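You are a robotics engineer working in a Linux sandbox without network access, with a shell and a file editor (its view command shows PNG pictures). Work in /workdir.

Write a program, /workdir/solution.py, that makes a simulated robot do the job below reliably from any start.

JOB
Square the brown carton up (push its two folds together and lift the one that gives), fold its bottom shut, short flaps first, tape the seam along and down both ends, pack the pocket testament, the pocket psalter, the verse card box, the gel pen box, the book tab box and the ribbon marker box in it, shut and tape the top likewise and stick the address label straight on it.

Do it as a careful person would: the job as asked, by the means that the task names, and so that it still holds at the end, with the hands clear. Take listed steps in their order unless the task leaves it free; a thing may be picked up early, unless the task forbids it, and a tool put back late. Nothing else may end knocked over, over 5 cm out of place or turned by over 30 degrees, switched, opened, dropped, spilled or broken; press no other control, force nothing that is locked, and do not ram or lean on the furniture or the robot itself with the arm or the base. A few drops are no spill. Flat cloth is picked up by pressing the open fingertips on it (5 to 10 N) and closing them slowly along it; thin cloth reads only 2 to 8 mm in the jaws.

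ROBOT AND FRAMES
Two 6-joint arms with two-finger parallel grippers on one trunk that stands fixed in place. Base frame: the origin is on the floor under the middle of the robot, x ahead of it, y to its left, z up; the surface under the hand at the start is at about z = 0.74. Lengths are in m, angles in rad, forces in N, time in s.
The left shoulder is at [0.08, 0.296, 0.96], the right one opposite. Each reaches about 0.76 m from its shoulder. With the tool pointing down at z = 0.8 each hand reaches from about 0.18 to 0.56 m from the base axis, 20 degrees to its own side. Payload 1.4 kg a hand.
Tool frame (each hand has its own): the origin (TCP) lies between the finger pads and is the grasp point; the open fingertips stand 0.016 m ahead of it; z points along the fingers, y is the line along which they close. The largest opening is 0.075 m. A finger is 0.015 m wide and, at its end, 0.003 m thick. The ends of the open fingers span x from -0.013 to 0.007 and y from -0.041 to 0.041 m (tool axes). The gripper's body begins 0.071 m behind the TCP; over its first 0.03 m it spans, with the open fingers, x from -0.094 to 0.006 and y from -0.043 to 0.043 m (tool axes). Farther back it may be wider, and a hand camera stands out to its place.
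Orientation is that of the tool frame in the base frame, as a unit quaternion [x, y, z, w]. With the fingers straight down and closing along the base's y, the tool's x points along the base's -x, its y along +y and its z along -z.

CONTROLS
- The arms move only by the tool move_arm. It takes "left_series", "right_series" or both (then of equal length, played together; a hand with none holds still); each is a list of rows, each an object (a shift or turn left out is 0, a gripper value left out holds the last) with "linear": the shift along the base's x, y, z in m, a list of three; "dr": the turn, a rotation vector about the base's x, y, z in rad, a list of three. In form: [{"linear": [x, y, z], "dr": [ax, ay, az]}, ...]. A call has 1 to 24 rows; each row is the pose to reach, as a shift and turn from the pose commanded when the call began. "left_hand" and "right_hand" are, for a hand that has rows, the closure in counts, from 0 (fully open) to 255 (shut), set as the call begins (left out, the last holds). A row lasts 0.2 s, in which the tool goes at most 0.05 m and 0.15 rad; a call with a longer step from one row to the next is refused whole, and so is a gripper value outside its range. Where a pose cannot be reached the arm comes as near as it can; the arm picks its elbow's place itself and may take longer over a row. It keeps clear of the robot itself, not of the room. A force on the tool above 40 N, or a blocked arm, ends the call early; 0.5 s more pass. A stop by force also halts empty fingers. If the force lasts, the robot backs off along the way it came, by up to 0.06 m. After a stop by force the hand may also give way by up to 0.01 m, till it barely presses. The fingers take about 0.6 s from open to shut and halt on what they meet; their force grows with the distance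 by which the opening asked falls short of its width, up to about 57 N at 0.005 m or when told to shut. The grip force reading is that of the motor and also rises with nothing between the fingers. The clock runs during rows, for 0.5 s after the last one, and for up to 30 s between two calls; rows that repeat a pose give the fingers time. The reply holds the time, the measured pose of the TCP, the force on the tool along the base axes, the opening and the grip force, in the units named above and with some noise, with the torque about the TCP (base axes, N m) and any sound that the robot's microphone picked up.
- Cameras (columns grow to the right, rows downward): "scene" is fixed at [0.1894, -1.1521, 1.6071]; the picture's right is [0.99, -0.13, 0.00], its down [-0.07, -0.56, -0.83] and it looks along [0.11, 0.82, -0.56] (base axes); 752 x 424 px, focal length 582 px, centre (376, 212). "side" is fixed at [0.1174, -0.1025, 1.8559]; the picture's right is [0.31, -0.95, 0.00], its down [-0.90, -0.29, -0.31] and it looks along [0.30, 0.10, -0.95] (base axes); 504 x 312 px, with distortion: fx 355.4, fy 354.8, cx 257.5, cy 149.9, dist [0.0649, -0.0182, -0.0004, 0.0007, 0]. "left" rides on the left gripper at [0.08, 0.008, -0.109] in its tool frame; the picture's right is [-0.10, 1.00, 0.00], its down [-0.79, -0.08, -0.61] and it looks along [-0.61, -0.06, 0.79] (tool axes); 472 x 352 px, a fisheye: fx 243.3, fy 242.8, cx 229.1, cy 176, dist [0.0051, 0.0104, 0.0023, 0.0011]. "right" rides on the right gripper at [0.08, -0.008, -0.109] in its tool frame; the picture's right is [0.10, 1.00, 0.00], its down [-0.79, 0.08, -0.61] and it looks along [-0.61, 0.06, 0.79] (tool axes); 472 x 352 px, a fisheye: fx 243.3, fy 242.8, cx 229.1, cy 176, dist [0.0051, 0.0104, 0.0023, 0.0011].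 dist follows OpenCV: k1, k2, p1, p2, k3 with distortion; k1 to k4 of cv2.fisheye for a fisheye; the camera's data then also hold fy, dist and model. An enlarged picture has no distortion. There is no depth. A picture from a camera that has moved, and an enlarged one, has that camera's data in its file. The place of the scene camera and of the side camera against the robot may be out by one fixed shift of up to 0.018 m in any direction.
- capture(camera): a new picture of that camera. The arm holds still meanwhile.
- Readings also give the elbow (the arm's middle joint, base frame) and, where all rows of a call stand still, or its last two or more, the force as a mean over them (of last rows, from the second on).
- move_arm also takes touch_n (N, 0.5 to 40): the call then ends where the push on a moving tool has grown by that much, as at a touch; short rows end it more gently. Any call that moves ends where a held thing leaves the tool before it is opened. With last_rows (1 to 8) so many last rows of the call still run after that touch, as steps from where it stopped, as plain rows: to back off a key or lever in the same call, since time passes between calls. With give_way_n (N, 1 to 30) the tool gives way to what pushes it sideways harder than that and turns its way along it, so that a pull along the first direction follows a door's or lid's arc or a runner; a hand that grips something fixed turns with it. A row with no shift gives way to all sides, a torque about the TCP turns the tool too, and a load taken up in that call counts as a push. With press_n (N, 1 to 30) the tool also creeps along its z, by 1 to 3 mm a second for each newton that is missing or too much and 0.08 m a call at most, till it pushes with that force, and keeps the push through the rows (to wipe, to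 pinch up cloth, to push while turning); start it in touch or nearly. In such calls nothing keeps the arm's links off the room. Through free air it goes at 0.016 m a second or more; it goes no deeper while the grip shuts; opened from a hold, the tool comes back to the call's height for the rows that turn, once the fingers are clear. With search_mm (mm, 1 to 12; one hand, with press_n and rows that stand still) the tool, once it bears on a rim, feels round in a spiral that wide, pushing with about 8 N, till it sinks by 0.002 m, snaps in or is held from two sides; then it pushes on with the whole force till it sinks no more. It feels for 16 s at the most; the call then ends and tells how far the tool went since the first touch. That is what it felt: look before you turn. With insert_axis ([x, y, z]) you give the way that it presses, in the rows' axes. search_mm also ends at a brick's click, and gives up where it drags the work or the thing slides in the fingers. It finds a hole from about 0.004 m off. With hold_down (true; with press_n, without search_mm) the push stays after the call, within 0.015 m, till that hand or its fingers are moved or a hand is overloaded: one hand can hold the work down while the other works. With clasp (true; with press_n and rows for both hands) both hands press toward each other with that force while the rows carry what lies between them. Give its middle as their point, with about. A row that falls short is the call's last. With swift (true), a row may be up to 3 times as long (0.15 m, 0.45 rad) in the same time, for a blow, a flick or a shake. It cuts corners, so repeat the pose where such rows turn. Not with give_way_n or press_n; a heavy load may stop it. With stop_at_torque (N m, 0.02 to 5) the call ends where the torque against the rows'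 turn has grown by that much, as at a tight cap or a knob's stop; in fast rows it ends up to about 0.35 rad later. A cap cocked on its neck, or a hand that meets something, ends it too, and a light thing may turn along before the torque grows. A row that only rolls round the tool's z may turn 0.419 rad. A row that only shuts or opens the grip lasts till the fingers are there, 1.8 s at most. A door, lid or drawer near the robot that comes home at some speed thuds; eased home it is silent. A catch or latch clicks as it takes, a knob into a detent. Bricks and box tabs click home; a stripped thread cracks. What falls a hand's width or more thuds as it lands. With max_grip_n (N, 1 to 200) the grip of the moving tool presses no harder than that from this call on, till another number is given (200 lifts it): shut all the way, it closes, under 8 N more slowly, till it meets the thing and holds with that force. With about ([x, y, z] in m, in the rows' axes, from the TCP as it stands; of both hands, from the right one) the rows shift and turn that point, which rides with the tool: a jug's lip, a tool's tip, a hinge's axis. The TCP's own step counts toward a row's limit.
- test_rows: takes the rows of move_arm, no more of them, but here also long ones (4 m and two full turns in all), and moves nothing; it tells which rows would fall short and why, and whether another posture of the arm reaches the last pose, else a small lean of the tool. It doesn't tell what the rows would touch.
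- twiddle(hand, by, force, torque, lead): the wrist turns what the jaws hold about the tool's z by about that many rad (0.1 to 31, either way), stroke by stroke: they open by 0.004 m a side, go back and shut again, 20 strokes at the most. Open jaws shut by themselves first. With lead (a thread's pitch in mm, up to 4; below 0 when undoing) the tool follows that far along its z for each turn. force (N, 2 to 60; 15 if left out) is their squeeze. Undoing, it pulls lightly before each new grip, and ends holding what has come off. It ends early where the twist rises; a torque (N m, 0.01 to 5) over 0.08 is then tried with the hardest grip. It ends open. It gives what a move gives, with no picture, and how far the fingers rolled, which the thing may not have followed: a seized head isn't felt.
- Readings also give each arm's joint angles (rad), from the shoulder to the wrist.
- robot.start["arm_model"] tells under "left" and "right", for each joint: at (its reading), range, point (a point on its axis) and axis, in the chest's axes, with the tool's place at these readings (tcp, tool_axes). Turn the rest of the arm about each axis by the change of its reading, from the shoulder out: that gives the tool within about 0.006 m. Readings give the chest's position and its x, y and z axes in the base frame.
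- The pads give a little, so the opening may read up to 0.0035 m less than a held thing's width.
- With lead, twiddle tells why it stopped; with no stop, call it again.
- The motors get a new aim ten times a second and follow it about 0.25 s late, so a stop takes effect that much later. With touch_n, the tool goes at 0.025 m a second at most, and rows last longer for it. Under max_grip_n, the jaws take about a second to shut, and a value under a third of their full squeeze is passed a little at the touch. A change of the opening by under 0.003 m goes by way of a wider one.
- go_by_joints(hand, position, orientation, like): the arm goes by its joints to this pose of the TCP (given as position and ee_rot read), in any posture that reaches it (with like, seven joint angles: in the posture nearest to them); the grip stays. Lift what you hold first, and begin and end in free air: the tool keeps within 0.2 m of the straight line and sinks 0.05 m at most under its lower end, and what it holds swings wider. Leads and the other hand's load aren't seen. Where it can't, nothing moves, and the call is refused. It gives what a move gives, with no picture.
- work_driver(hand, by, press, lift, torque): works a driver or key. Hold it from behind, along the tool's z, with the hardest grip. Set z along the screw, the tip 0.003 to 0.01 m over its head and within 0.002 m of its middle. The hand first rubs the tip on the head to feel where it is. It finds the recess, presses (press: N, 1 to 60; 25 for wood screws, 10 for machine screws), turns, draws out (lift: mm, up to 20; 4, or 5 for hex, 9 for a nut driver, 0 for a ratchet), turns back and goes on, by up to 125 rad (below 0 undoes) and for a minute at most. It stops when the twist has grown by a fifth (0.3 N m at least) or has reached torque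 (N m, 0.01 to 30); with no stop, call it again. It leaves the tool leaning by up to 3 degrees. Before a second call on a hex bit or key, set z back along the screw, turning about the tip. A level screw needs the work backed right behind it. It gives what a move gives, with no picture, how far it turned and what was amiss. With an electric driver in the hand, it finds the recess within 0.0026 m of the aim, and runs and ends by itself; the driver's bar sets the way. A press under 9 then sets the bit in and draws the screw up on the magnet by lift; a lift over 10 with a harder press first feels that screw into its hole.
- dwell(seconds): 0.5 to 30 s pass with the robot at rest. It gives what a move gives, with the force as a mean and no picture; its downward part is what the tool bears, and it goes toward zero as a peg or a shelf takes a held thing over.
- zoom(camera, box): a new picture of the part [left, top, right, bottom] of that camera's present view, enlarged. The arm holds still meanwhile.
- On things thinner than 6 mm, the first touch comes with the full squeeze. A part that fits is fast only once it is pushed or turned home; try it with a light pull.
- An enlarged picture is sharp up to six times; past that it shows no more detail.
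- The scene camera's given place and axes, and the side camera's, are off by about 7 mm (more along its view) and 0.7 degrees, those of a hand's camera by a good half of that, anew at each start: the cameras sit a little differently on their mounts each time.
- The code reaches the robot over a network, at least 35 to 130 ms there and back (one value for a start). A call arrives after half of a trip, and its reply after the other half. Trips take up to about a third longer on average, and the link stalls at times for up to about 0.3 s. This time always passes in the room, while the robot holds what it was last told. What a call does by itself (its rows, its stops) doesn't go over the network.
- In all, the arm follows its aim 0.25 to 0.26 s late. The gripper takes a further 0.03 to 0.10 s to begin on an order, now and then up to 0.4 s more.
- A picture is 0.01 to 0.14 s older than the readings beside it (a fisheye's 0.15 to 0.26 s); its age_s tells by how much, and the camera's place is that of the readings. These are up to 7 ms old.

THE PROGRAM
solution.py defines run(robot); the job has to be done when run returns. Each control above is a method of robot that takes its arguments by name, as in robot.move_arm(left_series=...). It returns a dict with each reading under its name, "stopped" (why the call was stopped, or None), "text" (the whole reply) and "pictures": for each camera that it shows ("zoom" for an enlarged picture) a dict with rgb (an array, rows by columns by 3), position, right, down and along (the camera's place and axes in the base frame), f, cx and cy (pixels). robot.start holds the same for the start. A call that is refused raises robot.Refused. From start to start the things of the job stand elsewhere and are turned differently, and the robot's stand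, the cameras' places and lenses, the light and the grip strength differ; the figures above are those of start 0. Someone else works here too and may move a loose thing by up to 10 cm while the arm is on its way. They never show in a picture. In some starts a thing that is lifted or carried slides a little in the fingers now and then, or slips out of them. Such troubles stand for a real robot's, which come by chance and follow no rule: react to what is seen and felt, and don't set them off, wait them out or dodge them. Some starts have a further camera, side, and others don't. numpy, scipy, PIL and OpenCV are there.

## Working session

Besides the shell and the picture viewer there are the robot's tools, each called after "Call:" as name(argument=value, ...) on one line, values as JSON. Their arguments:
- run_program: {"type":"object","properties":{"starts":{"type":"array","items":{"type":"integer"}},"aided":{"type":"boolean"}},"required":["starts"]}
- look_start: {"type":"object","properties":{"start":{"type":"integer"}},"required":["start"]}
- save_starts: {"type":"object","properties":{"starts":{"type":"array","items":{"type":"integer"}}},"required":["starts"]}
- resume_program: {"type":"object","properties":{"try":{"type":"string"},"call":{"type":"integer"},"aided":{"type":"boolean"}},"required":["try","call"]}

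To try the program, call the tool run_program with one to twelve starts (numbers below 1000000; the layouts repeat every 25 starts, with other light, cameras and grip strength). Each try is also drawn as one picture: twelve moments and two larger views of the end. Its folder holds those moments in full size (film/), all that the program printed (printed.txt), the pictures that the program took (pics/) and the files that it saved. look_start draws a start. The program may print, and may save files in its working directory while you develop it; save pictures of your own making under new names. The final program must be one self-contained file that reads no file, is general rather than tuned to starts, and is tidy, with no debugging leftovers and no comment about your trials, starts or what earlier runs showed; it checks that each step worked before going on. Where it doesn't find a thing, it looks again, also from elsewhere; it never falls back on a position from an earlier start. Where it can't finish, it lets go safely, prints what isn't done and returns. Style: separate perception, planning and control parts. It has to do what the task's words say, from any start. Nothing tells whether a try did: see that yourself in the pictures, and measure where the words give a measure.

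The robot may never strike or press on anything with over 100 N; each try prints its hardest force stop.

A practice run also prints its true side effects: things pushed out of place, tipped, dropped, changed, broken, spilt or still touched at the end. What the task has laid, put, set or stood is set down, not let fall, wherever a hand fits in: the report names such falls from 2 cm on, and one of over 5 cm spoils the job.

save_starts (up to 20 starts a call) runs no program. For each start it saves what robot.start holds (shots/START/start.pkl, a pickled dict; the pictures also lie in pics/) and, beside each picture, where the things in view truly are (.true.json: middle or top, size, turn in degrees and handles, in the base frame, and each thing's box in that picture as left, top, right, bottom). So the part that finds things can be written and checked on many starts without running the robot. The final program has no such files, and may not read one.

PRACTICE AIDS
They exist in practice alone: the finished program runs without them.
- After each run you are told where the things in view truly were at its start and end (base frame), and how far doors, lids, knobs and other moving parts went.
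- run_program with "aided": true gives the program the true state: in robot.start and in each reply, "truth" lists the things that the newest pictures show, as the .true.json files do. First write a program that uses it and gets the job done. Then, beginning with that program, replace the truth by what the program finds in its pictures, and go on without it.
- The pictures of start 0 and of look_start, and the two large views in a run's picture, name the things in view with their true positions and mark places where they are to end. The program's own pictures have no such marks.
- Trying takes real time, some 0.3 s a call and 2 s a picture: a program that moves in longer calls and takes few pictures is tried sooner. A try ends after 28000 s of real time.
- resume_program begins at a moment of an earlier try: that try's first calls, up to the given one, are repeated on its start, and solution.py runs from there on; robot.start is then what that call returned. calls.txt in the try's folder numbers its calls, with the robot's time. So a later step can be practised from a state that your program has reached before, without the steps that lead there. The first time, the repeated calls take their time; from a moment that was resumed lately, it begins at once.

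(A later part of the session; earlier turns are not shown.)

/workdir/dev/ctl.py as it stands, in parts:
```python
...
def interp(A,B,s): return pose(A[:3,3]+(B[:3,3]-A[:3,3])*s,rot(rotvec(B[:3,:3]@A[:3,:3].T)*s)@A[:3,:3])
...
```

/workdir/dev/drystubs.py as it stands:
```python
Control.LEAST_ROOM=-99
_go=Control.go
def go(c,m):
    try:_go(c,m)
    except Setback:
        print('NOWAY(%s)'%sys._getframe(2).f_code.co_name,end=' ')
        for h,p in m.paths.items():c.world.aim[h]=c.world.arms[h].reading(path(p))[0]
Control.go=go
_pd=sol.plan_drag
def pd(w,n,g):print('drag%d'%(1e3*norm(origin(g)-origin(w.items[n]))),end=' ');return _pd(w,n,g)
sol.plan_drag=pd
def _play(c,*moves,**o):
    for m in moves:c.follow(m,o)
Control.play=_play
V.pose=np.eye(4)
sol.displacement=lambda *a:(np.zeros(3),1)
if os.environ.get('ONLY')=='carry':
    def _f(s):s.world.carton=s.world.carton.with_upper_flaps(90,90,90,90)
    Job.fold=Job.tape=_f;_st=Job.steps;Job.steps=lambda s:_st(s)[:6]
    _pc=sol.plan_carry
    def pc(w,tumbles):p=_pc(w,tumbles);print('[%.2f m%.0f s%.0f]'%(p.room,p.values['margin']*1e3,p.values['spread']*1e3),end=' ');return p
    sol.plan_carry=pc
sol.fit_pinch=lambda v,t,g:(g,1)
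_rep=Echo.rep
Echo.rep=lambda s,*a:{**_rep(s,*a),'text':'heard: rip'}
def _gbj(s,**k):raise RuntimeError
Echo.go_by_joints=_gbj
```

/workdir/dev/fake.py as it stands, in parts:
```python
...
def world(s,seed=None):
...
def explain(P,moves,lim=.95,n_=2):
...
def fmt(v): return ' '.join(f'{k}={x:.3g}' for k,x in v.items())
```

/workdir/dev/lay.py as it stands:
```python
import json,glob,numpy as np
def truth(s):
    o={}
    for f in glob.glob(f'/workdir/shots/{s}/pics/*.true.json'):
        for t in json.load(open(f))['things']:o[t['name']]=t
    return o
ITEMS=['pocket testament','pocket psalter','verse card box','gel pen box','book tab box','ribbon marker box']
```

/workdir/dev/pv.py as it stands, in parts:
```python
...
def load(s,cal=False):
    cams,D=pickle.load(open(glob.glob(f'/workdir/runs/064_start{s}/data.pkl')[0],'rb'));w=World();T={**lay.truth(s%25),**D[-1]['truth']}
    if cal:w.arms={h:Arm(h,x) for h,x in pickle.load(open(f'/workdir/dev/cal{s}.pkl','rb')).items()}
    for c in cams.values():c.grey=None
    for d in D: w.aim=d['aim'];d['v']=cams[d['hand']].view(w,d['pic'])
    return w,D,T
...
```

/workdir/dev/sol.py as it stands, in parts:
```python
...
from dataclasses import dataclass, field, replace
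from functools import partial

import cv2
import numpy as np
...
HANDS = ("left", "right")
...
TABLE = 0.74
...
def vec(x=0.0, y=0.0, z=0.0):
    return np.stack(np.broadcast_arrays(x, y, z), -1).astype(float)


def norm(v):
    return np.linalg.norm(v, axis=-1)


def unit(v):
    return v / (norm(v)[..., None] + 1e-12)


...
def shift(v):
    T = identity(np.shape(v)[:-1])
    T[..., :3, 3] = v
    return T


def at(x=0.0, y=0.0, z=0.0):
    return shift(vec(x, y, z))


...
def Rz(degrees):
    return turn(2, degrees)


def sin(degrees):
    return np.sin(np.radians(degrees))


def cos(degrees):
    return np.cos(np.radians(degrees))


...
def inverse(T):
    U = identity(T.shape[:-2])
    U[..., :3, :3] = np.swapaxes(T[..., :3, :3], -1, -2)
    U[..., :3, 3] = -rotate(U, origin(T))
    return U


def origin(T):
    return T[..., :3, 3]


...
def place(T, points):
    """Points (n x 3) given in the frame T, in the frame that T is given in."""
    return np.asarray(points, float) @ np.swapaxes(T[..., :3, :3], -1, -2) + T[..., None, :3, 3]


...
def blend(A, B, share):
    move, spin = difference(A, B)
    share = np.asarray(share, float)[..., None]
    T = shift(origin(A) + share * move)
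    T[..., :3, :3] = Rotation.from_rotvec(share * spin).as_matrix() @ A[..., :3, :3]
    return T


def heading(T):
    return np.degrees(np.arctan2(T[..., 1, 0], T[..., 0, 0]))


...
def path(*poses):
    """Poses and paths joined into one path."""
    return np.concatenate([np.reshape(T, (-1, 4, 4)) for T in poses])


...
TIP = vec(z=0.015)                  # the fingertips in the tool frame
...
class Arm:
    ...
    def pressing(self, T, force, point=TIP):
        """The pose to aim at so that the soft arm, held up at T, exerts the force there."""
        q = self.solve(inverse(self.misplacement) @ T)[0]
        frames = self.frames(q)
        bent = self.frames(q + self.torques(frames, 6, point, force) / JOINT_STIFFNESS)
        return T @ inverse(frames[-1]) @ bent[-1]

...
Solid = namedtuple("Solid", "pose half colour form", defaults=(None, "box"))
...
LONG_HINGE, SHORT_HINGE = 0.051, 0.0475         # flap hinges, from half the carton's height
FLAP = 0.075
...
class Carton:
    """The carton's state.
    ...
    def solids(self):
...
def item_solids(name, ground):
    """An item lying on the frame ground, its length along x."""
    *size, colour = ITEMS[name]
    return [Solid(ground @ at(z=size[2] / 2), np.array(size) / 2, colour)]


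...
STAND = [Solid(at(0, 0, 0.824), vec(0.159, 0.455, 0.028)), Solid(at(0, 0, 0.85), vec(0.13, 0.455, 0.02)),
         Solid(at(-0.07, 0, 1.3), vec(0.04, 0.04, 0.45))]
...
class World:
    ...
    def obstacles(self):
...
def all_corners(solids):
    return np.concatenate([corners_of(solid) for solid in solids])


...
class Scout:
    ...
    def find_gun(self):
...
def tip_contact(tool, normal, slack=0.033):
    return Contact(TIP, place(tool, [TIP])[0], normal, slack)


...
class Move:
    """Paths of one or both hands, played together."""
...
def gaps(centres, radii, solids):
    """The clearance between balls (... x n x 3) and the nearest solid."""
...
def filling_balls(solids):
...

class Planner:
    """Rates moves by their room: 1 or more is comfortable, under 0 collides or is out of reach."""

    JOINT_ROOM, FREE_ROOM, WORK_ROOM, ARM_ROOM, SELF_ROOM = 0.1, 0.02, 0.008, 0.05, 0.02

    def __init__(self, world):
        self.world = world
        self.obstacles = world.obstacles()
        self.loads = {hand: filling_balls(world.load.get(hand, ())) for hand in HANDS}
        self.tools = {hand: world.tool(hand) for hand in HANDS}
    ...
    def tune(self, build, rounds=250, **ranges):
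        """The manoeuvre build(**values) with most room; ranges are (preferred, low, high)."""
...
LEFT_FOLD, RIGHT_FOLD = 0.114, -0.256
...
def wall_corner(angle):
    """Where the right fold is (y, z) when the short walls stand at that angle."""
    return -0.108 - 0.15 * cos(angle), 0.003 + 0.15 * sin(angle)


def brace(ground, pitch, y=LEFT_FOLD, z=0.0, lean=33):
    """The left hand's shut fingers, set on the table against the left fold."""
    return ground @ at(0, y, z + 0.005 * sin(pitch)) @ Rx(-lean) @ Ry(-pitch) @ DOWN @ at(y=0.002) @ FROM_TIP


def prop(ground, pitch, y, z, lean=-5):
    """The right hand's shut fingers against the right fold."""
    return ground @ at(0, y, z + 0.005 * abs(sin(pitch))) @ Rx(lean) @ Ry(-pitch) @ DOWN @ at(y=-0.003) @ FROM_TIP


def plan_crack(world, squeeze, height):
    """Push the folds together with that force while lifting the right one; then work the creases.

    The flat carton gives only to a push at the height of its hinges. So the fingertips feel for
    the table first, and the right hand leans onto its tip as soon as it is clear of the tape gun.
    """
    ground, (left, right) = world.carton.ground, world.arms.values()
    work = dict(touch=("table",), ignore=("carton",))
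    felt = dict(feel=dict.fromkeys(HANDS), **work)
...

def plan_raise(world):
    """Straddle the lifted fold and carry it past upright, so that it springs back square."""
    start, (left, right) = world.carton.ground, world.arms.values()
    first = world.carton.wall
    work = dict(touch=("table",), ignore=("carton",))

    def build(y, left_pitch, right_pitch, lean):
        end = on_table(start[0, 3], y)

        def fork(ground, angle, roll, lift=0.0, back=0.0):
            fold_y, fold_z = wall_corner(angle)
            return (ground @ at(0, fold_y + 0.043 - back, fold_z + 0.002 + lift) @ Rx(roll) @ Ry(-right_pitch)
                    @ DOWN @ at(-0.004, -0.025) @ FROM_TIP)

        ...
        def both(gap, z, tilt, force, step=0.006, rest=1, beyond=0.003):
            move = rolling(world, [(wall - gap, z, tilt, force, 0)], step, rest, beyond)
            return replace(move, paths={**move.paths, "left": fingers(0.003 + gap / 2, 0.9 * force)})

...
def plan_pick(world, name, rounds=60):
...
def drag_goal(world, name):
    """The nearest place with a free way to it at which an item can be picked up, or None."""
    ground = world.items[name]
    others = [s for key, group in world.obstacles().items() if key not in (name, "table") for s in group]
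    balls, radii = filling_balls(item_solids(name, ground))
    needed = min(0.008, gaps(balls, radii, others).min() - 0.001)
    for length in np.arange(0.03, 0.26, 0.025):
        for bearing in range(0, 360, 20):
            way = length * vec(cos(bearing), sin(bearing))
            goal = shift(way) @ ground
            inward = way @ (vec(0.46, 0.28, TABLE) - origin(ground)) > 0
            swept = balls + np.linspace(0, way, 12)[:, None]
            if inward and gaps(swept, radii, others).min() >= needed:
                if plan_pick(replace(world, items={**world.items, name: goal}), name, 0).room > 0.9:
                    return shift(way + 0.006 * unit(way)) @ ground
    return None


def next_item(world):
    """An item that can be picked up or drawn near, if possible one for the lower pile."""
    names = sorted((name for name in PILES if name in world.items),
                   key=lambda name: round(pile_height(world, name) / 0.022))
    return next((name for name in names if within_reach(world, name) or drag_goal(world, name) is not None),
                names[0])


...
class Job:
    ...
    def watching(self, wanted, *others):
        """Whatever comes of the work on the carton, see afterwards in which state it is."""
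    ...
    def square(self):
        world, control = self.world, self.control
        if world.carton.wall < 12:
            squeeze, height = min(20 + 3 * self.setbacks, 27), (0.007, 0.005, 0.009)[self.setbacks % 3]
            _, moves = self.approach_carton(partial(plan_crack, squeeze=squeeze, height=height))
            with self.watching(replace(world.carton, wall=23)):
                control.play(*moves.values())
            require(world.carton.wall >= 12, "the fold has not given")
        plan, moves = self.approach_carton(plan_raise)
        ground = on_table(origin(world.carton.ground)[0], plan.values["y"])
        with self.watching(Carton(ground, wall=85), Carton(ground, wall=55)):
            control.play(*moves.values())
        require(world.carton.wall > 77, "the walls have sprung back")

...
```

```bash
cd /workdir && sed -n 1,75p src/30_things.py; sed -n 138,186p src/30_things.py; cat dev/fake.py | head -30
```

```text
# ======================================================================================
# Models: the things of the job
# ======================================================================================

# A convex part of a thing; its form is "box", "drum" (round about z) or "sheet" (thin in z).
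Solid = namedtuple("Solid", "pose half colour form", defaults=(None, "box"))

UNIT_BOX = np.array([(x, y, z) for z in (-1, 1) for x in (-1, 1) for y in (-1, 1)], float)
UNIT_DRUM = np.array([(cos(a), sin(a), z) for z in (-1, 1) for a in range(0, 360, 12)])


def corners_of(solid):
    return place(solid.pose, solid.half * (UNIT_DRUM if solid.form == "drum" else UNIT_BOX))


def moved(T, solids):
    return [solid._replace(pose=T @ solid.pose) for solid in solids]


BOARD = 0.0033
HALF_LENGTH, HALF_WIDTH = 0.1117, 0.0767        # to the middle of the walls' board
END_WALL = HALF_LENGTH + BOARD / 2
LONG_HINGE, SHORT_HINGE = 0.051, 0.0475         # flap hinges, from half the carton's height
FLAP = 0.075
FLAT = 2.3                                      # the wall angle of the carton as it comes

# Length, width, height and colour of what is to be packed.
ITEMS = {"pocket testament": (0.088, 0.056, 0.024, "maroon"),
         "pocket psalter": (0.084, 0.054, 0.018, "blue"),
         "verse card box": (0.088, 0.052, 0.024, "green"),
         "gel pen box": (0.145, 0.044, 0.022, "orange"),
         "book tab box": (0.070, 0.040, 0.020, "pink"),
         "ribbon marker box": (0.100, 0.036, 0.020, "purple")}


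@dataclass(frozen=True)
class Carton:
    """The carton's state.

    ground: the frame on the table under the middle of its lowest wall or end, y along its length.
    tumbles: quarter turns about y from lying with its bottom toward the robot.
    wall: the angle of the short walls, 90 when squared.
    bottom, top: the angles of the flaps on the front, left, back and right walls, 90 when shut.
    """

    ground: np.ndarray
    tumbles: int = 0
    wall: float = FLAT
    bottom: tuple = (0, 0, 0, 0)
    top: tuple = (0, 0, 0, 0)

    @property
    def middle(self):
        """The level frame in the middle of the squared carton."""
        lying = HALF_WIDTH + BOARD / 2
        heights = (lying, LONG_HINGE + FLAP, lying, LONG_HINGE + BOARD / 2 + 0.0005)
        return self.ground @ at(z=heights[self.tumbles])

    @property
    def mouth(self):
        """The level frame on the middle of the upper end's seam."""
        return self.middle @ at(z=LONG_HINGE + BOARD / 2)

    @property
    def loose(self):
        """Whether it is still an open tube, which can be bent out of square."""
        return min(self.bottom) < 25

    @property
    def upper_flaps(self):
        """The angles of the near, far, left and right flaps of the end that is up."""
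        front, left, back, right = self.bottom if self.tumbles == 1 else self.top
        return (front, back, left, right) if self.tumbles == 1 else (back, front, left, right)

    def with_upper_flaps(self, near, far, left, right):


STAND = [Solid(at(0, 0, 0.824), vec(0.159, 0.455, 0.028)), Solid(at(0, 0, 0.85), vec(0.13, 0.455, 0.02)),
         Solid(at(-0.07, 0, 1.3), vec(0.04, 0.04, 0.45))]


def fixed_solids(flat):
    """The table, and a slanted keep-out zone behind the flat carton, where the sheet leans."""
    x, y, _ = origin(flat.ground @ at(y=-HALF_WIDTH))
    return [Solid(at(0.6, 0, TABLE - 0.1), vec(1.0, 1.5, 0.1)),
            Solid(on_table(x + 0.165, y) @ Ry(25) @ at(0.1, 0, 0.15), vec(0.1, 0.17, 0.15))]


@dataclass
class World:
    """All that the program believes about the robot and the table."""

    arms: dict = field(default_factory=lambda: {hand: Arm(hand) for hand in HANDS})
    aim: dict = field(default_factory=dict)         # hand -> commanded pose, as the robot reads
    opening: dict = field(default_factory=lambda: dict.fromkeys(HANDS, FULL_OPENING))
    load: dict = field(default_factory=dict)        # hand -> held solids, in the tool frame
    fixed: list = field(default_factory=list)
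    items: dict = field(default_factory=dict)       # name -> ground frame, while on the table
    packed: dict = field(default_factory=dict)      # name -> ground frame, in that of the carton
    carton: Carton = None
    zone: tuple = None                              # least and greatest x, then y, for the carton
    gun: np.ndarray = None                          # while it lies on the table
    gun_home: np.ndarray = None
    hold: np.ndarray = None                         # the arguments of gun_grip, while it is held
    feeder: np.ndarray = None                       # the label's frame on its feeder

    def tool(self, hand):
        return self.arms[hand].true(self.aim[hand])

    def hold_gun(self, hold):
        self.gun, self.hold = None, np.array(hold, float)
        self.load["right"] = gun_solids(inverse(gun_grip(*hold)))

    def obstacles(self):
        groups = {name: item_solids(name, ground) for name, ground in self.items.items()}
        groups["table"], groups["fixed"] = self.fixed[:1], self.fixed[1:]
        groups["packed"] = [solid for name, berth in self.packed.items()
                            for solid in item_solids(name, self.carton.ground @ berth)]
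        for name, state, solids in (("carton", self.carton, Carton.solids),
                                    ("gun", self.gun, gun_solids),
                                    ("feeder", self.feeder, feeder_solids)):
            if state is not None:
                groups[name] = solids(state)
        return groups
"""worlds built from the saved truth, for offline planning"""
import sys;sys.path.insert(0,'/workdir/dev')
from sol import *
import lay,pickle,time
np.set_printoptions(precision=3,suppress=True,linewidth=200)
PARKQ={'left':np.array([.3,-.4,.2,1.2,0,0]),'right':np.array([-.3,-.4,.2,1.2,0,0])}
def world(s,seed=None):
    t=lay.truth(s);w=World();c=t['brown carton']
    if seed is not None:
        r=np.random.default_rng(seed);w.arms={h:Arm(h,r.normal(0,.8,18)*Arm.ERROR_SPREAD) for h in HANDS}
    w.carton=Carton(on_table(*c['centre'][:2],c['yaw']+90));w.fixed=fixed_solids(w.carton)
    w.items={n:on_table(*t[n]['centre'][:2],t[n]['yaw']+90) for n in ITEMS}
    l=t['address label'];w.feeder=shift(l['centre'])@Rz(l['yaw']+90)
    w.gun=pickle.load(open('/workdir/dev/guns.pkl','rb'))[s] if s!=14 else at(.5,-.33,.769)
    for h in HANDS:w.aim[h]=w.arms[h].frames(PARKQ[h])[-1]
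    return w
def explain(P,moves,lim=.95,n_=2):
    tools,opening=dict(P.tools),dict(P.world.opening);o=[]
    for n,m in moves.items():
        opening.update(m.opening);r=P.rooms(m,tools,opening)
        names=[h[0]+'.'+k for h in HANDS if h in m.paths for k in('joint','free','work','self')]+['arms']
        for k,a in zip(names,r):
            if a.min()<lim:
                x=''
                if 'joint' in k: h='left' if k[0]=='l' else 'right';x=np.degrees(P.world.arms[h].posture(path(m.paths[h])[a.argmin()])[0]).round().astype(int)
                if 'free' in k or 'work' in k:
                    h='left' if k[0]=='l' else 'right';A=P.world.arms[h];T=path(m.paths[h])[a.argmin()];B=np.vstack([A.balls(A.posture(T)[0],opening[h]),place(T,P.loads[h][0])]);rad=np.r_[BALL_RADIUS,P.loads[h][1]];I=BODY_BALLS if 'work' in k else np.arange(2,len(rad))
                    g,nm,i=min(((d:=gaps(B[I],rad[I],G)).min(),nm,I[d.argmin()]) for nm,G in {**P.obstacles,'stand':STAND}.items() if nm not in m.ignore and (nm in m.touch)==('work' in k))
                    x='(%s/%s)'%('load' if i>=len(BALL_LINK) else 'finger' if BALL_FINGER[i] else f'L{BALL_LINK[i]}' if BALL_LINK[i]<6 else 'cam' if BALL_CENTRE[i,0]>0 else 'body',nm.split()[-1])
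                o.append(f'{n}:{k}[{a.argmin()}]={a.min():.2f}{x}')
```

```bash
cd /workdir && cat > dev/xunder.py <<'E'
from fake import *
for s in range(25):
    w=world(s);c=w.carton
    g=[gaps(all_corners(replace(c,wall=a).solids())[None],0,STAND).min() for a in(15,20,30,45,60,75)]
    x=all_corners(replace(c,wall=20).solids());x=x[x[:,2]>.78][:,0].min()
    if min(g)<.04:print(s,origin(c.ground)[:2],round(heading(c.ground)),np.round(g,3),round(x,3))
E
tools/py dev/xunder.py; python3 - <<'E'
import cv2
i=cv2.imread('/workdir/runs/092_start417/v01_setback'+__import__('glob').glob('/workdir/runs/092_start417/v01_setback*')[0].split('setback')[1]);cv2.imwrite('/workdir/view/a.png',i);print(i.shape)
E
```

```text
3 [ 0.32  -0.058] 3 [0.039 0.037 0.037 0.035 0.04  0.048] 0.196
15 [0.37  0.144] -13 [0.033 0.032 0.034 0.04  0.051 0.066] 0.191
17 [0.334 0.1  ] -24 [ 0.01  -0.002 -0.025 -0.006  0.014  0.033] 0.117
(424, 752, 3)
```

View /workdir/view/a.png

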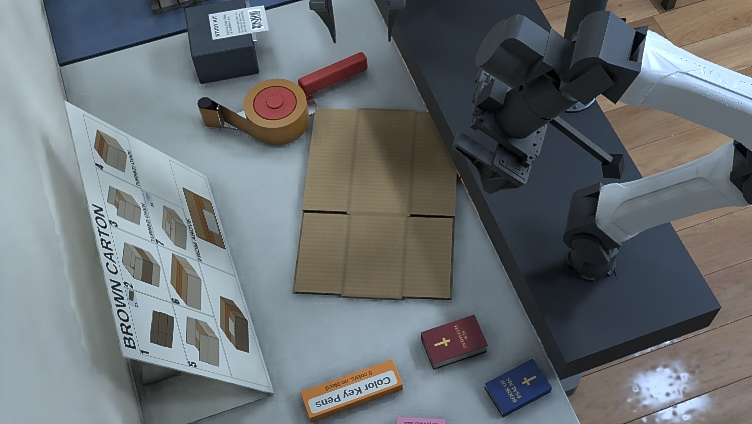

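```bash
cd /workdir && tools/ed <<'E'
cut('52','def plan_crack(world','def plan_raise(world)','''def place_to_open(world):
    """The nearest place, with a free way to it, at which the flat carton can rise past the robot's stand."""
    start, middle = world.carton.ground, at(y=(LEFT_FOLD + RIGHT_FOLD) / 2)
    outline = [Solid(middle, vec(LONG_HINGE + FLAP, (LEFT_FOLD - RIGHT_FOLD) / 2, 0.01))]
    steps = np.arange(-5, 6) * 0.015
    for x, y, turn in sorted(product(steps[5:], steps, (0, 0.5, 1)), key=lambda a: norm(vec(*a) * (1, 1, 0.03))):
        goal = at(x, y) @ start @ middle @ Rz(-turn * heading(start)) @ inverse(middle)
        if gaps(all_corners(Carton(goal, wall=30).solids()), 0, STAND).min() > 0.012:
            if can_slide(world, "carton", outline, start, goal):
                return goal
    return start


def plan_crack(world, squeeze, height):
    """Push the folds together with that force while lifting the right one; then work the creases.

    The flat carton gives only to a push at the height of its hinges. So the fingertips feel for
    the table first, and the right hand leans onto its tip as soon as it is clear of the tape gun.
    """
    start, goal, (left, right) = world.carton.ground, place_to_open(world), world.arms.values()
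    work = dict(touch=("table",), ignore=("carton",))
    felt = dict(feel=dict.fromkeys(HANDS), **work)
    angle = np.r_[20:76:5, 70:29:-10]
    fold_y, fold_z = wall_corner(angle)
    flat, lifted = (RIGHT_FOLD, height), (RIGHT_FOLD + 0.002, height + 0.04, [-5, 20, 20])
    arc = (fold_y, fold_z + height - 0.01, np.interp(angle, [20, 75], [20, 10]))
    creasing = np.r_[np.interp(angle[:12], [22, 32, 52], [squeeze, 13, 5]), [1] * 5]

    def build(left_pitch, right_pitch, left_x, right_x, gap):
        def tips(ground, left_place, right_place):
            return {"left": brace(ground @ at(left_x), left_pitch, *left_place),
                    "right": prop(ground @ at(right_x), right_pitch, *right_place)}

        def beside(left_z, right_z):
            return tips(start, (LEFT_FOLD + 0.009, left_z, 15), (RIGHT_FOLD - gap, right_z))

        def pushing(ground, right_place, force, left_z=0.001):
            force = np.asarray(force, float)
            left_tool, right_tool = tips(ground, (LEFT_FOLD, np.full(force.shape, left_z)), right_place).values()
            push = unit(origin(left_tool @ shift(TIP)) - origin(right_tool @ shift(TIP))) * force[..., None]
            return {"left": left.pressing(left_tool, -push * (1, 1, 0) - vec(z=np.minimum(force, 2))),
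                    "right": right.pressing(right_tool, push)}

        table = {hand: tip_contact(tool, vec(z=1), 0.008) for hand, tool in beside(0, 0).items()}
        folds = {hand: tip_contact(tool, start[:3, 1], 0.013) for hand, tool in pushing(start, flat, 0).items()}
        return {"hover": Move(beside(0.05, 0.05), opening=dict.fromkeys(HANDS, 0.0)),
                "lower": Move(beside(0.008, 0.008), 0.02, **work),
                "feel": Move(beside(-0.002, -0.001), 0.004, 1, feel=table, **work),
                "rise": Move(beside(0.004, height), **felt),
                "meet": Move(pushing(start, flat, 0, 0.004), 0.004, **felt),
                "brace": Move(pushing(start, flat, 0), 0.004, 1, **felt),
                "load": Move(pushing(start, flat, 7), 0.008, feel=folds, **work),
                "slide": Move(pushing(blend(start, goal, np.linspace(0, 1, 4)), flat, [7] * 4), 0.008, **felt),
                "lift": Move(pushing(goal, lifted, [9, 9, squeeze]), 0.008, 1, **felt),
                "crease": Move(pushing(goal, arc, creasing), 0.014, **felt),
                "free": Move(tips(goal, ([0.118, 0.125], np.array([0.005, 0.05]), 25),
                                  (fold_y[-1] - 0.015, fold_z[-1] + np.array([0, 0.05]), 18)), **work)}

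    return Planner(world).tune(build, left_pitch=(0, 0, 12), right_pitch=(0, -10, 20),
                               left_x=(0, -0.03, 0.025), right_x=(0, -0.03, 0.025), gap=(0.017, 0.014, 0.018))


''')
cut('56','''    others = [s for key, group in world.obstacles().items() if key not in (name, "table")''','''def next_item''','''    for length in np.arange(0.03, 0.26, 0.025):
        for direction in range(0, 360, 20):
            way = length * vec(cos(direction), sin(direction))
            goal = shift(way) @ ground
            inward = way @ (vec(0.46, 0.28, TABLE) - origin(ground)) > 0
            if inward and can_slide(world, name, item_solids(name, np.eye(4)), ground, goal):
                if plan_pick(replace(world, items={**world.items, name: goal}), name, 0).room > 0.9:
                    return shift(way + 0.006 * unit(way)) @ ground
    return None


''')
sub('50','''class Planner:
''','''def can_slide(world, name, solids, start, goal):
    """Whether a thing, given by its solids in its own frame, keeps clear of all others on its way."""
    others = [s for key, group in world.obstacles().items() if key not in (name, "table") for s in group]
    balls, radii = filling_balls(solids)
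    clearance = gaps(place(blend(start, goal, np.linspace(0, 1, 12)), balls), radii, others).min(1)
    return clearance.min() >= min(0.008, clearance[0] - 0.001)


class Planner:
''')
sub('00','from functools import partial\n','from functools import partial\nfrom itertools import product\n')
sub('70','self.watching(replace(world.carton, wall=23))','self.watching(Carton(place_to_open(world), wall=23))')
sub('70','(0.007, 0.005, 0.009)','(0.008, 0.006, 0.0095)')
E
cat > dev/xunder.py <<'E'
from fake import *
w=world(17);t=time.time();g=place_to_open(w);print(origin(g),heading(g),time.time()-t)
p=plan_crack(w,20,.008);print(p.room,fmt(p.values),explain(Planner(w),p.moves))
E
tools/py dev/xunder.py; tools/sol "src='089_start417',step=1,upto=2,tries=2"
```

```text
[0.305 0.106 0.74 ] 1.9981955437937146e-15 0.012174367904663086
0.4192701117663918 left_pitch=1.17 right_pitch=-10 left_x=-0.00569 right_x=-0.00853 gap=0.0167 feel:r.free[0]=0.69(cam/stand) slide:r.free[3]=0.42(finger/gun)
```

Call:
resume_program(try="089_start417", call=70, aided=true)

```text
start 417: the program ran to its end; ended at 411 s after 108 calls; force stops 0; side effects: none; picture: runs/093_start417/film.png
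truly, at the start (base frame, m): brown carton middle [0.334, 0.1, 0.742], turned -114.0 degrees; pocket testament middle [0.274, 0.306, 0.752], turned 89.0 degrees; brown carton inside top [0.294, 0.119, 0.818], turned -114.0 degrees; pocket psalter middle [0.213, 0.407, 0.749], turned -82.0 degrees; verse card box middle [0.637, 0.426, 0.752], turned -176.0 degrees; gel pen box middle [0.445, 0.325, 0.751], turned -90.0 degrees; book tab box middle [0.373, 0.423, 0.75], turned -113.0 degrees; ribbon marker box middle [0.523, 0.42, 0.75], turned 150.0 degrees; address label middle [0.414, -0.385, 0.815], turned -97.0 degrees; brown carton back wall middle [0.273, -0.036, 0.751], turned to 178.0 degrees (shut 90.0, open 0.0); brown carton back bottom flap middle [0.192, 0.0, 0.751], turned to 0.0 degrees (shut 90.0, open 0.0); brown carton front bottom flap middle [0.253, 0.137, 0.742], turned to 0.0 degrees (shut 90.0, open 0.0); brown carton back top flap middle [0.354, -0.073, 0.751], turned to 0.0 degrees (shut 90.0, open 0.0); brown carton left wall middle [0.349, 0.132, 0.748], turned to 2.0 degrees (shut 90.0, open 0.0); brown carton left bottom flap middle [0.271, 0.167, 0.748], turned to 0.0 degrees (shut 90.0, open 0.0); brown carton front top flap middle [0.415, 0.064, 0.742], turned to 0.0 degrees (shut 90.0, open 0.0)
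truly, at the end (base frame, m): brown carton middle [0.306, 0.028, 0.866], turned -84.0 degrees; pocket testament middle [0.274, 0.306, 0.752], turned 89.0 degrees; brown carton inside top [0.383, 0.035, 0.911], turned -84.0 degrees; pocket psalter middle [0.213, 0.407, 0.749], turned -82.0 degrees; verse card box middle [0.637, 0.426, 0.752], turned -176.0 degrees; gel pen box middle [0.445, 0.325, 0.751], turned -90.0 degrees; book tab box middle [0.373, 0.423, 0.75], turned -113.0 degrees; ribbon marker box middle [0.523, 0.42, 0.75], turned 150.0 degrees; address label middle [0.414, -0.385, 0.815], turned -97.0 degrees; brown carton right bottom flap middle [0.394, -0.079, 0.951], turned to -0.0 degrees (shut 90.0, open 0.0); brown carton left bottom flap middle [0.372, 0.143, 0.951], turned to 0.0 degrees (shut 90.0, open 0.0); brown carton front bottom flap middle [0.307, 0.028, 0.955], turned to 0.9 degrees (shut 90.0, open 0.0); brown carton right wall middle [0.394, -0.079, 0.866], turned to 87.4 degrees (shut 90.0, open 0.0); brown carton left wall middle [0.372, 0.143, 0.866], turned to 87.4 degrees (shut 90.0, open 0.0); brown carton back bottom flap middle [0.46, 0.036, 0.955], turned to 0.0 degrees (shut 90.0, open 0.0); brown carton back wall middle [0.46, 0.036, 0.866], turned to 92.6 degrees (shut 90.0, open 0.0)
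truly, parts that move: brown carton back wall turns from 90 (shut) to 0 (open) degrees: 178 at the start, 45 to 178 on the way, 92.6 at the end; brown carton back bottom flap turns from 90 (shut) to 0 (open) degrees: 0 at the start, 0 to 0 on the way, 0 at the end; brown carton front bottom flap turns from 90 (shut) to 0 (open) degrees: 0 at the start, 0 to 1 on the way, 0.9 at the end; brown carton back top flap turns from 90 (shut) to 0 (open) degrees: 0 at the start, 0 to 0.1 on the way, 0.1 at the end; brown carton left wall turns from 90 (shut) to 0 (open) degrees: 2 at the start, 2 to 135.1 on the way, 87.4 at the end; brown carton left bottom flap turns from 90 (shut) to 0 (open) degrees: 0 at the start, 0 to 0 on the way, 0 at the end; brown carton front top flap turns from 90 (shut) to 0 (open) degrees: 0 at the start, 0 to 0.1 on the way, 0.1 at the end; brown carton right top flap turns from 90 (shut) to 0 (open) degrees: -0 at the start, -0 to -0 on the way, 0 at the end
```

```bash
cd /workdir; cat tools/dryall tools/dry; cat dev/dry.py | head -70 | cut -c1-220; W=130 tools/log 'plan|carton ' 417 093
```

```text
#!/bin/bash
# dryall N...: dry runs on two processors
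/workdir/tools/build; echo "$@" | xargs -n1 -P2 sh -c 'OMP_NUM_THREADS=1 OPENBLAS_NUM_THREADS=1 python3 /workdir/dev/dry.py $0 2>&1 | tail -n 3' | sort -n | cut -c1-${W:-300}
#!/bin/bash
/workdir/tools/build; OMP_NUM_THREADS=1 OPENBLAS_NUM_THREADS=1 python3 /workdir/dev/dry.py "$@"
"""dry N...: the whole job on an echoing robot with ideal perception, per layout"""
import sys,os,re;sys.path.insert(0,'/workdir/dev')
import sol,pickle,lay,fake,time
from sol import *
class Echo:
    Refused=RuntimeError
    def __init__(s): s.start=pickle.load(open('/workdir/shots/10/start.pkl','rb'));s.t=0;s.name=None
    def rep(s,aim={}):
        w=J.world;r=dict(s.start,stopped=None,text='',time=s.t)
        for h in HANDS:
            T=aim.get(h,w.aim[h]);r[h+'_position']=origin(T);r[h+'_ee_rot']=Rotation.from_matrix(T[:3,:3]).as_quat();r[h+'_gripper_width']=max(ITEMS[s.name][1] if s.name and h=='left' else .022 if len(w.packed)<6 or J.ba
        return r
    def dwell(s,seconds): s.t+=seconds;return s.rep()
    def move_arm(s,**k):
        w=J.world;a={}
        for h in HANDS:
            if h+'_series' in k:
                r=k[h+'_series'][-1];T=twist([0,0,0]+r['dr'])@w.aim[h];T[:3,3]=origin(w.aim[h])+r['linear'];a[h]=T;n=len(k[h+'_series'])
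        s.t+=.5+.2*n;return s.rep(a)
class V:
    def disregard(s,x):return s
class Blind(Scout):
    n=0
    def glance(s,*a):s.n+=1;return V()
    def stayed(s,*a):s.n+=len(a[1]);return True
    def sights(s,*a):return True
    def calibrate(s):
        w=s.world;w.arms,w.carton,w.fixed=W.arms,W.carton,W.fixed
    def overview(s,names):s.world.items.update({n:W.items[n] for n in names})
    def find_item(s,n):s.control.robot.name=n;Scout.find_item(s,n)
def locate(v,model,g,*a):return {gun_solids:W.gun,label_solids:W.feeder if g[2,3]<.82 else g}.get(model,g),1
sol.Scout=Blind;sol.locate=locate;sol.search=lambda v,m,g,*a:g;sol.coverage=lambda *a:np.array([1,0]);sol.fit_carton=lambda v,g,*a:(g,1);sol.fit_hold=lambda v,t,g:(g,1);sol.taped_shares=lambda *a:{}
if os.path.exists('/workdir/dev/drystubs.py'):exec(open('/workdir/dev/drystubs.py').read())
_tune=Planner.tune;LIM=float(os.environ.get('LIM',0))
def tune(self,build,*a,**k):
    p=_tune(self,build,*a,**k);n=build.__qualname__.split('.')[0][5:]
    if p.room<LIM and n not in('pick','put_gun') and (n,self.world.carton.tumbles)!=('take_gun',3):print(f'{n}{self.world.carton.tumbles}.'+re.sub(r'\[[^\]]*\]','',fake.explain(self,p.moves,p.room+.01,1)),end=' ')
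    return p
Planner.tune=tune;Job.TRIES=1;sol.print=lambda x:print('<%s>'%x,end=' ')
for s in map(int,sys.argv[1:]):
    W=fake.world(s%25,s);R=Echo();J=Job(R);t=time.time();print(s,origin(W.carton.ground)[:2],end=' ')
    for st in J.steps():
        if not J.attempt(*st):pickle.dump(J.world,open(f'/tmp/dry{s}.pkl','wb'));break
    print(''.join('AB'[PILES[n]>0] for n in J.world.packed),flush=True)
 plan crack .32 6.6s left_pitch=0.601 right_pitch=-10 left_x=0.00355 right_x=0.00491 gap=0.0169 slide:r.free[2]=0.32(finger/gun)
 *94 carton 311,118,-1 t0 w24 true 1,3,0 t0 w24 q .93 .93 1s
 plan raise .94 5.4s y=0.0345 left_pitch=0 right_pitch=10 lean=27.7 
 *108 carton 311,119,-1 t0 w24 true 1,4,0 t0 w24 q .94 1s
 plan raise .93 5.7s y=0.0347 left_pitch=0 right_pitch=10 lean=27.8 
 *128 carton 319,39,5 t0 w20 true 0,0,0 t0 w20 q .37 .97 .66 1s
 plan raise -0.52 4.8s y=0.0344 left_pitch=0 right_pitch=25 lean=30 lower:r.free[0]=-0.46(finger/gun) raise:r.free[0]=-0.52(finger
 *155 carton 318,39,-3 t0 w91 true 0,-3,0 t0 w91 q .73 .35 .53 1s
 plan carry .66 7.3s x=0.371 y=0.0327 yaw=4.06 margin=0.0249 nearer=-0.012 spread=0.0494 left_dip=37.2 right_dip=35.6 left_cone=34
 *178 carton 371,38,6 t1 w88 3/0/4/-1 true 2,-3,0 t1 w87 1/0/0/-0 q .76 .21 .22 .76 .22 .24 3s
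```

```bash
cd /workdir && (LIM=-0.1 tools/dryall $(seq 0 24) > /tmp/dry_all.txt 2>&1 &) ; W=150 tools/log . 417 093 | sed -n '14,44p' | sed 's/y-9[0-9.]* //'
```

```text
 *94 carton 311,118,-1 t0 w24 true 1,3,0 t0 w24 q .93 .93 1s
 plan raise .94 5.4s y=0.0345 left_pitch=0 right_pitch=10 lean=27.7 
 *101 stayed False q .88@7 0s
 *108 carton 311,119,-1 t0 w24 true 1,4,0 t0 w24 q .94 1s
 plan raise .93 5.7s y=0.0347 left_pitch=0 right_pitch=10 lean=27.8 
 #112 raise.lower l:e[-2 1 2] F[-2 0 2] r:e[1 1 2] F[0 -1 4] | carton[0.325,0.116,0.742] t0 lw=15
 #113 raise.brace l:e[-1 1 2] F[-3 2 7] | carton[0.325,0.116,0.742] t0 lw=15
 #115 raise.raise l:e[-4 5 0] F[-4 2 4] r:e[1 1 0] F[-4 -3 0] | carton[0.333,0.033,0.742] y-85.0 t0 lw=20
 #116 raise.pin r:e[2 2 2] F[3 1 0] | carton[0.333,0.033,0.742] y-85.0 t0 lw=20
 #117 raise.clear l:e[0 -1 0] F[-4 -3 0] | carton[0.333,0.034,0.742] y-85.0 t0 lw=20
 #119 raise.over r:e[3 1 3] F[-2 -4 0] | carton[0.333,0.034,0.742] y-85.0 t0 lw=20
 #120 raise.back r:e[3 2 1] F[5 3 0] | carton[0.333,0.034,0.742] y-85.0 t0 lw=20
 #121 raise.free r:e[4 2 0] F[6 1 0] | carton[0.333,0.034,0.742] y-85.0 t0 gun[0.404,-0.266,0.769] t0
 *128 carton 319,39,5 t0 w20 true 0,0,0 t0 w20 q .37 .97 .66 1s
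square the carton: the walls have sprung back
 plan raise -0.52 4.8s y=0.0344 left_pitch=0 right_pitch=25 lean=30 lower:r.free[0]=-0.46(finger/gun) raise:r.free[0]=-0.52(finger/gun)
 *138 stayed True q .93@4 0s
 #139 raise.lower l:e[-1 0 2] F[-4 2 2] r:e[-1 -2 1] F[-1 -1 2] | carton[0.333,0.034,0.742] y-85.0 t0 lw=20 gun[0.404,-0.266,0.769] t0
 #140 raise.brace l:e[-1 0 2] F[-1 1 6] | carton[0.333,0.034,0.742] y-85.0 t0 lw=20 gun[0.404,-0.266,0.769] t0
 #142 raise.raise l:e[1 7 -2] F[-4 10 10] r:e[-4 -15 -9] F[-4 -9 0] | carton[0.332,0.022,0.745] t2 lw=109
 #143 raise.pin r:e[14 14 13] F[2 -2 8] | carton[0.328,0.01,0.746] t2 lw=117
 #144 raise.clear l:e[0 -3 3] F[-5 -2 -1] | carton[0.327,0.01,0.742] t0
 #146 raise.over r:e[11 8 15] F[-3 -7 24] | carton[0.332,0.043,0.742] t0 lw=135
 #147 raise.back r:e[0 7 5] F[2 4 2] | carton[0.331,0.037,0.742] t0 lw=100
 #148 raise.free r:e[1 -1 -1] F[4 2 0] | carton[0.331,0.037,0.742] t0
 *155 carton 318,39,-3 t0 w91 true 0,-3,0 t0 w91 q .73 .35 .53 1s
== step 2 call 155 342s cpu 28 stand it bottom up
 plan carry .66 7.3s x=0.371 y=0.0327 yaw=4.06 margin=0.0249 nearer=-0.012 spread=0.0494 left_dip=37.2 right_dip=35.6 left_cone=34.3 right_cone=38 con
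 *163 stayed True q .62@1 0s
 #164 carry.near l:e[1 1 2] F[0 2 4] r:e[0 -1 0] F[1 -1 4] | carton[0.331,0.037,0.742] t0
 #165 carry.clasp l:e[8 5 -2] F[0 11 -1] r:e[6 -7 -5] F[-2 -16 -3] | carton[0.333,0.038,0.742] t0
```

```bash
cd /workdir && W=170 tools/log . 417 093 | sed -n '4,13p' | cut -d'|' -f2; python3 - <<'E'
import pickle,sys,glob
sys.path.insert(0,'dev');import sol
for f in sorted(glob.glob('runs/093_start417/see_01[0-2]*')):
    d=pickle.load(open(f,'rb'));T=d['truth'];print(f[-22:],T['brown carton']['centre'],T['red tape gun']['centre'],T['red tape gun']['yaw'],T['brown carton left wall']['now'])
E
ls runs/093_start417/film
```

```text
 carton[0.334,0.1,0.742] y-114.0 t0
 carton[0.334,0.1,0.742] y-114.0 t0
 carton[0.334,0.1,0.742] y-114.0 t0
 carton[0.337,0.107,0.742] y-114.0 t0
 carton[0.337,0.107,0.742] y-114.0 t0
 carton[0.337,0.107,0.742] y-114.0 t0
 carton[0.331,0.11,0.742] y-93.0 t0 gun[0.394,-0.227,0.769] y0.0 t0
 carton[0.331,0.11,0.742] y-93.0 t0 lw=18 gun[0.394,-0.227,0.769] y0.0 t0
 carton[0.325,0.111,0.742] y-92.0 t0 lw=30
 carton[0.324,0.111,0.742] y-92.0 t0 lw=24
17/see_0101_stayed.pkl [0.324, 0.111, 0.742] [0.394, -0.227, 0.769] 0.0 23.9
e_0108_find_carton.pkl [0.324, 0.111, 0.742] [0.394, -0.227, 0.769] 0.0 23.9
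e_0128_find_carton.pkl [0.333, 0.034, 0.742] [0.404, -0.266, 0.769] -9.0 19.8
00_136s.png
01_153s.png
02_161s.png
03_183s.png
04_216s.png
05_234s.png
06_264s.png
07_279s.png
08_311s.png
09_356s.png
10_375s.png
11_411s.png
```

View /workdir/runs/093_start417/film.png

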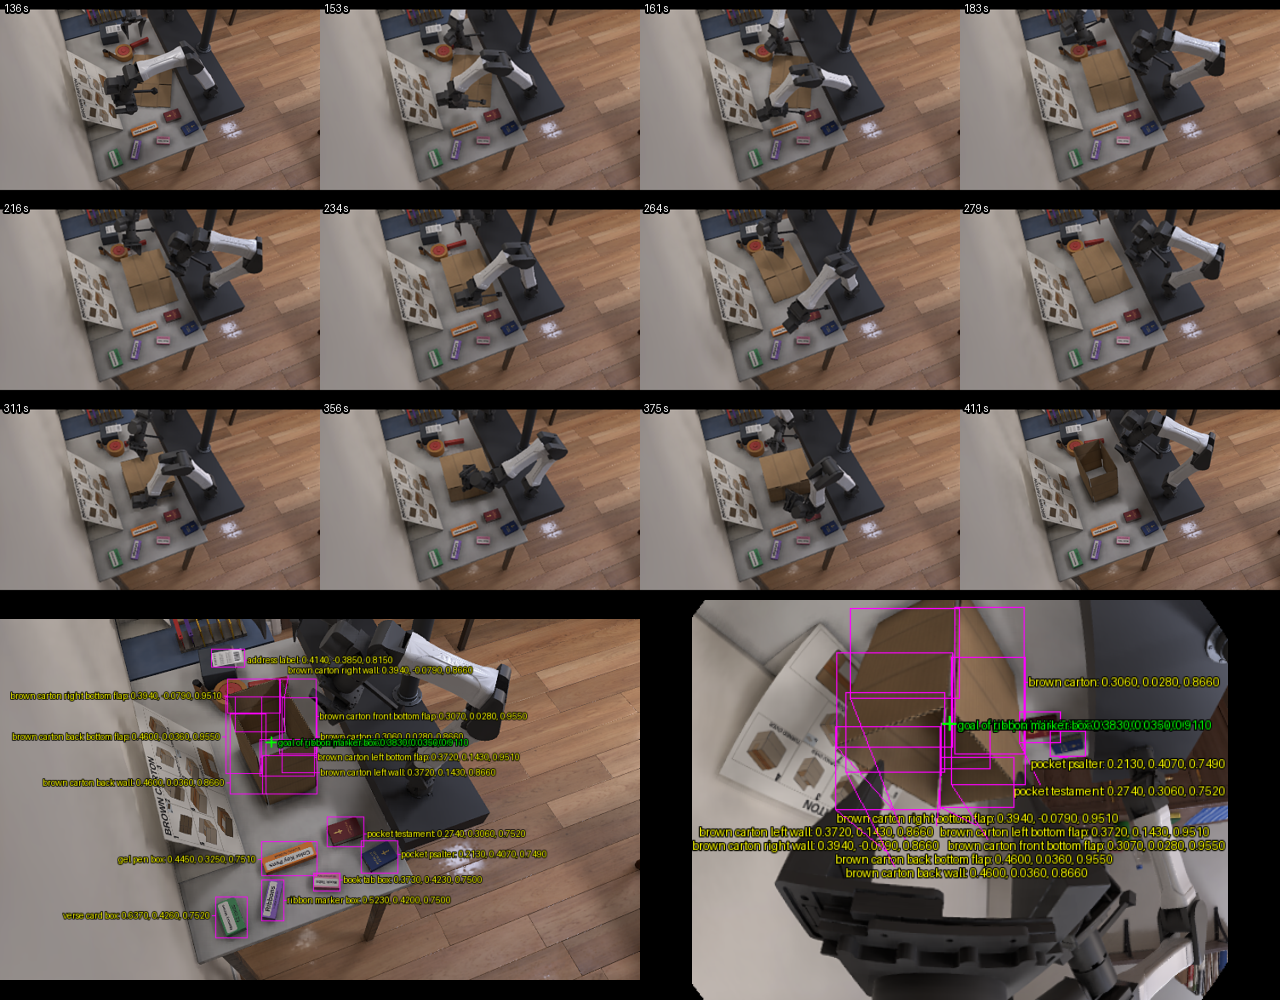

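```bash
cd /workdir && sleep 420; tools/ed <<'E'
sub('52','''    outline = [Solid(middle, vec(LONG_HINGE + FLAP, (LEFT_FOLD - RIGHT_FOLD) / 2, 0.01))]
''','''    outline = [Solid(middle, vec(LONG_HINGE + FLAP, (LEFT_FOLD - RIGHT_FOLD) / 2, 0.01))]
    outline += [Solid(at(0.01, y), vec(0.03, 0.022, 0.01)) for y in (LEFT_FOLD, RIGHT_FOLD)]       # the fingers
''')
sub('52','fork(start, first, 25, 0.04, 0.01)','fork(start, first, 25, 0.04, 0.02)')
sub('52','fork(start, first, 25, 0.005, 0.01)','fork(start, first, 25, 0.005, 0.02)')
sub('52','''        carry = fork(ground, up, 25, 0.005 + lift, np.interp(up, [60, 90], [-0.008, 0]))
''','''        lead = fork(ground, up, 25, 0.005 + lift, np.interp(up, [60, 90], [-0.008, 0]))
''')
sub('52','''        on, back = np.arange(103''','''        both = {"left": left.pressing(follow, -push), "right": right.pressing(lead, push)}
        half = np.searchsorted(up, 50)
        on, back = np.arange(103''')
sub('52','''                "raise": Move({"left": left.pressing(follow, -push),
                               "right": right.pressing(carry, push)}, 0.01, 1, **work),''','''                "catch": Move({hand: way[:half + 1] for hand, way in both.items()}, 0.01, **work,
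                              feel={"right": tip_contact(lead[half], start[:3, 1], 0.012)}),
                "raise": Move({hand: way[half:] for hand, way in both.items()}, 0.01, 1, **work),''')
sub('70','''        world, control = self.world, self.control
        if world.carton.wall < 12:''','''        world, control = self.world, self.control
        if self.setbacks:
            self.scout.find_gun()       # the carton may have pushed it
        if world.carton.wall < 12:''')
E
cat /tmp/dry_all.txt
```

```text
(no output)
```

```bash
cd /workdir && cat > dev/xunder.py <<'E'
from fake import *
W=[world(17),pickle.load(open('/workdir/runs/089_start417/snap01.pkl','rb'))[3]['world']]
for w in W:
  g=place_to_open(w);print(origin(w.carton.ground),origin(g),heading(g))
  p=plan_crack(w,20,.008);print(p.room,fmt(p.values),explain(Planner(w),p.moves))
E
tools/py dev/xunder.py; sleep 200; cat /tmp/dry_all.txt
```

```text
[0.334 0.1   0.74 ] [0.305 0.106 0.74 ] 1.9981955437937146e-15
0.4192701117663918 left_pitch=1.17 right_pitch=-10 left_x=-0.00569 right_x=-0.00853 gap=0.0167 feel:r.free[0]=0.69(cam/stand) slide:r.free[3]=0.42(finger/gun)
[0.32  0.104 0.74 ] [0.307 0.11  0.74 ] 1.5892675521038748e-15
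0.31526431220891554 left_pitch=0.601 right_pitch=-10 left_x=0.00355 right_x=0.00491 gap=0.0169 lower:r.free[0]=0.85(cam/stand) feel:r.free[0]=0.42(cam/stand)
```

```bash
cd /workdir && cat > dev/xunder.py <<'E'
from fake import *
w=pickle.load(open('/workdir/runs/089_start417/snap01.pkl','rb'))[3]['world']
start, middle = w.carton.ground, at(y=(LEFT_FOLD + RIGHT_FOLD) / 2)
outline = [Solid(middle, vec(LONG_HINGE + FLAP, (LEFT_FOLD - RIGHT_FOLD) / 2, 0.01))]
outline += [Solid(at(0.03, y,.02), vec(0.05, 0.02, 0.02)) for y in (LEFT_FOLD, RIGHT_FOLD)]
O=[s for k,g in w.obstacles().items() if k not in('carton','table') for s in g];b,r=filling_balls(outline);R=[]
steps = np.arange(-5, 6) * 0.01
for x,y,t in product(steps[5:],steps,(0,.5,.75,1,1.25)):
    goal = at(x, y) @ start @ middle @ Rz(-t * heading(start)) @ inverse(middle)
    c=gaps(place(blend(start,goal,np.linspace(0,1,5)),b),r,O).min(1);s=gaps(all_corners(Carton(goal, wall=30).solids()), 0, STAND).min()
    if s>.012:R.append((c.mean(),x,y,t,s,c))
for r in sorted(R,key=lambda r:-r[0])[:8]:print(np.array(r[1:5]),r[5])
E
tools/py dev/xunder.py; cat /tmp/dry_all.txt
```

```text
[0.01  0.03  1.25  0.013] [-0.016 -0.009  0.006  0.013  0.005]
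[0.01  0.02  1.    0.017] [-0.016 -0.011 -0.001  0.011  0.012]
[0.01  0.02  1.25  0.013] [-0.016 -0.009  0.001  0.008  0.01 ]
[0.01  0.03  1.    0.017] [-0.016 -0.011 -0.001  0.015  0.004]
[0.02  0.03  1.25  0.023] [-0.016 -0.011  0.002  0.012 -0.   ]
[0.01  0.04  1.25  0.013] [-0.016 -0.009  0.009  0.006 -0.005]
[0.02  0.02  1.    0.027] [-0.016 -0.012 -0.006  0.008  0.009]
[0.02  0.04  1.25  0.023] [-0.016 -0.011  0.004  0.008 -0.005]
```

```bash
cd /workdir && tools/ed <<'E'
cut('52','def place_to_open(world','def plan_crack(world','''def place_to_open(world):
    """Where the flat carton can rise past the robot's stand: where it is, or else the best place to slide to."""
    start, middle = world.carton.ground, at(y=(LEFT_FOLD + RIGHT_FOLD) / 2)
    board = Solid(middle, vec(LONG_HINGE + FLAP, (LEFT_FOLD - RIGHT_FOLD) / 2, 0.01))
    fingers = [Solid(at(0.03, y, 0.02), vec(0.05, 0.02, 0.02)) for y in (LEFT_FOLD, RIGHT_FOLD)]

    def can_rise(ground):
        return gaps(all_corners(Carton(ground, wall=30).solids()), 0, STAND).min() > 0.012

    def merit(goal):
        clearance = sliding_gaps(world, "carton", [board, *fingers], start, goal)
        return np.minimum(clearance, 0.02).mean() - 0.02 * norm(origin(goal) - origin(start))

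    straight = start @ middle @ Rz(-heading(start)) @ inverse(middle)
    places = (at(x, y) @ straight for x in np.arange(0, 0.1, 0.01) for y in np.arange(-0.05, 0.051, 0.01))
    return start if can_rise(start) else max(filter(can_rise, places), key=merit, default=start)


''')
cut('50','def can_slide(world','class Planner:','''def sliding_gaps(world, name, solids, start, goal):
    """The clearance of a thing, given by its solids in its own frame, on its way over the table."""
    others = [s for key, group in world.obstacles().items() if key not in (name, "table") for s in group]
    balls, radii = filling_balls(solids)
    return gaps(place(blend(start, goal, np.linspace(0, 1, 12)), balls), radii, others).min(1)


''')
sub('56','''            inward = way @ (vec(0.46, 0.28, TABLE) - origin(ground)) > 0
            if inward and can_slide(world, name, item_solids(name, np.eye(4)), ground, goal):
                if plan_pick(replace(world, items={**world.items, name: goal}), name, 0).room > 0.9:
                    return shift(way + 0.006 * unit(way)) @ ground
''','''            inward = way @ (vec(0.46, 0.28, TABLE) - origin(ground)) > 0
            if inward and plan_pick(replace(world, items={**world.items, name: goal}), name, 0).room > 0.9:
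                clearance = sliding_gaps(world, name, item_solids(name, np.eye(4)), ground, goal)
                if clearance.min() >= min(0.008, clearance[0] - 0.001):
                    return shift(way + 0.006 * unit(way)) @ ground
''')
sub('00','from itertools import product\n','')
E
grep -n "product" src/*.py; cat > dev/xunder.py <<'E'
from fake import *
W=[world(17),pickle.load(open('/workdir/runs/089_start417/snap01.pkl','rb'))[3]['world']]
for w in W:
  t=time.time();g=place_to_open(w);print(origin(w.carton.ground),origin(g),heading(g),time.time()-t)
  p=plan_crack(w,20,.008);print(p.room,fmt(p.values),explain(Planner(w),p.moves,.9,5))
E
sleep 120; cat /tmp/dry_all.txt; pgrep -af dry.py | head -3
```

```text
17154 xargs -n1 -P2 sh -c OMP_NUM_THREADS=1 OPENBLAS_NUM_THREADS=1 python3 /workdir/dev/dry.py $0 2>&1 | tail -n 3
17459 sh -c OMP_NUM_THREADS=1 OPENBLAS_NUM_THREADS=1 python3 /workdir/dev/dry.py $0 2>&1 | tail -n 3 22
```

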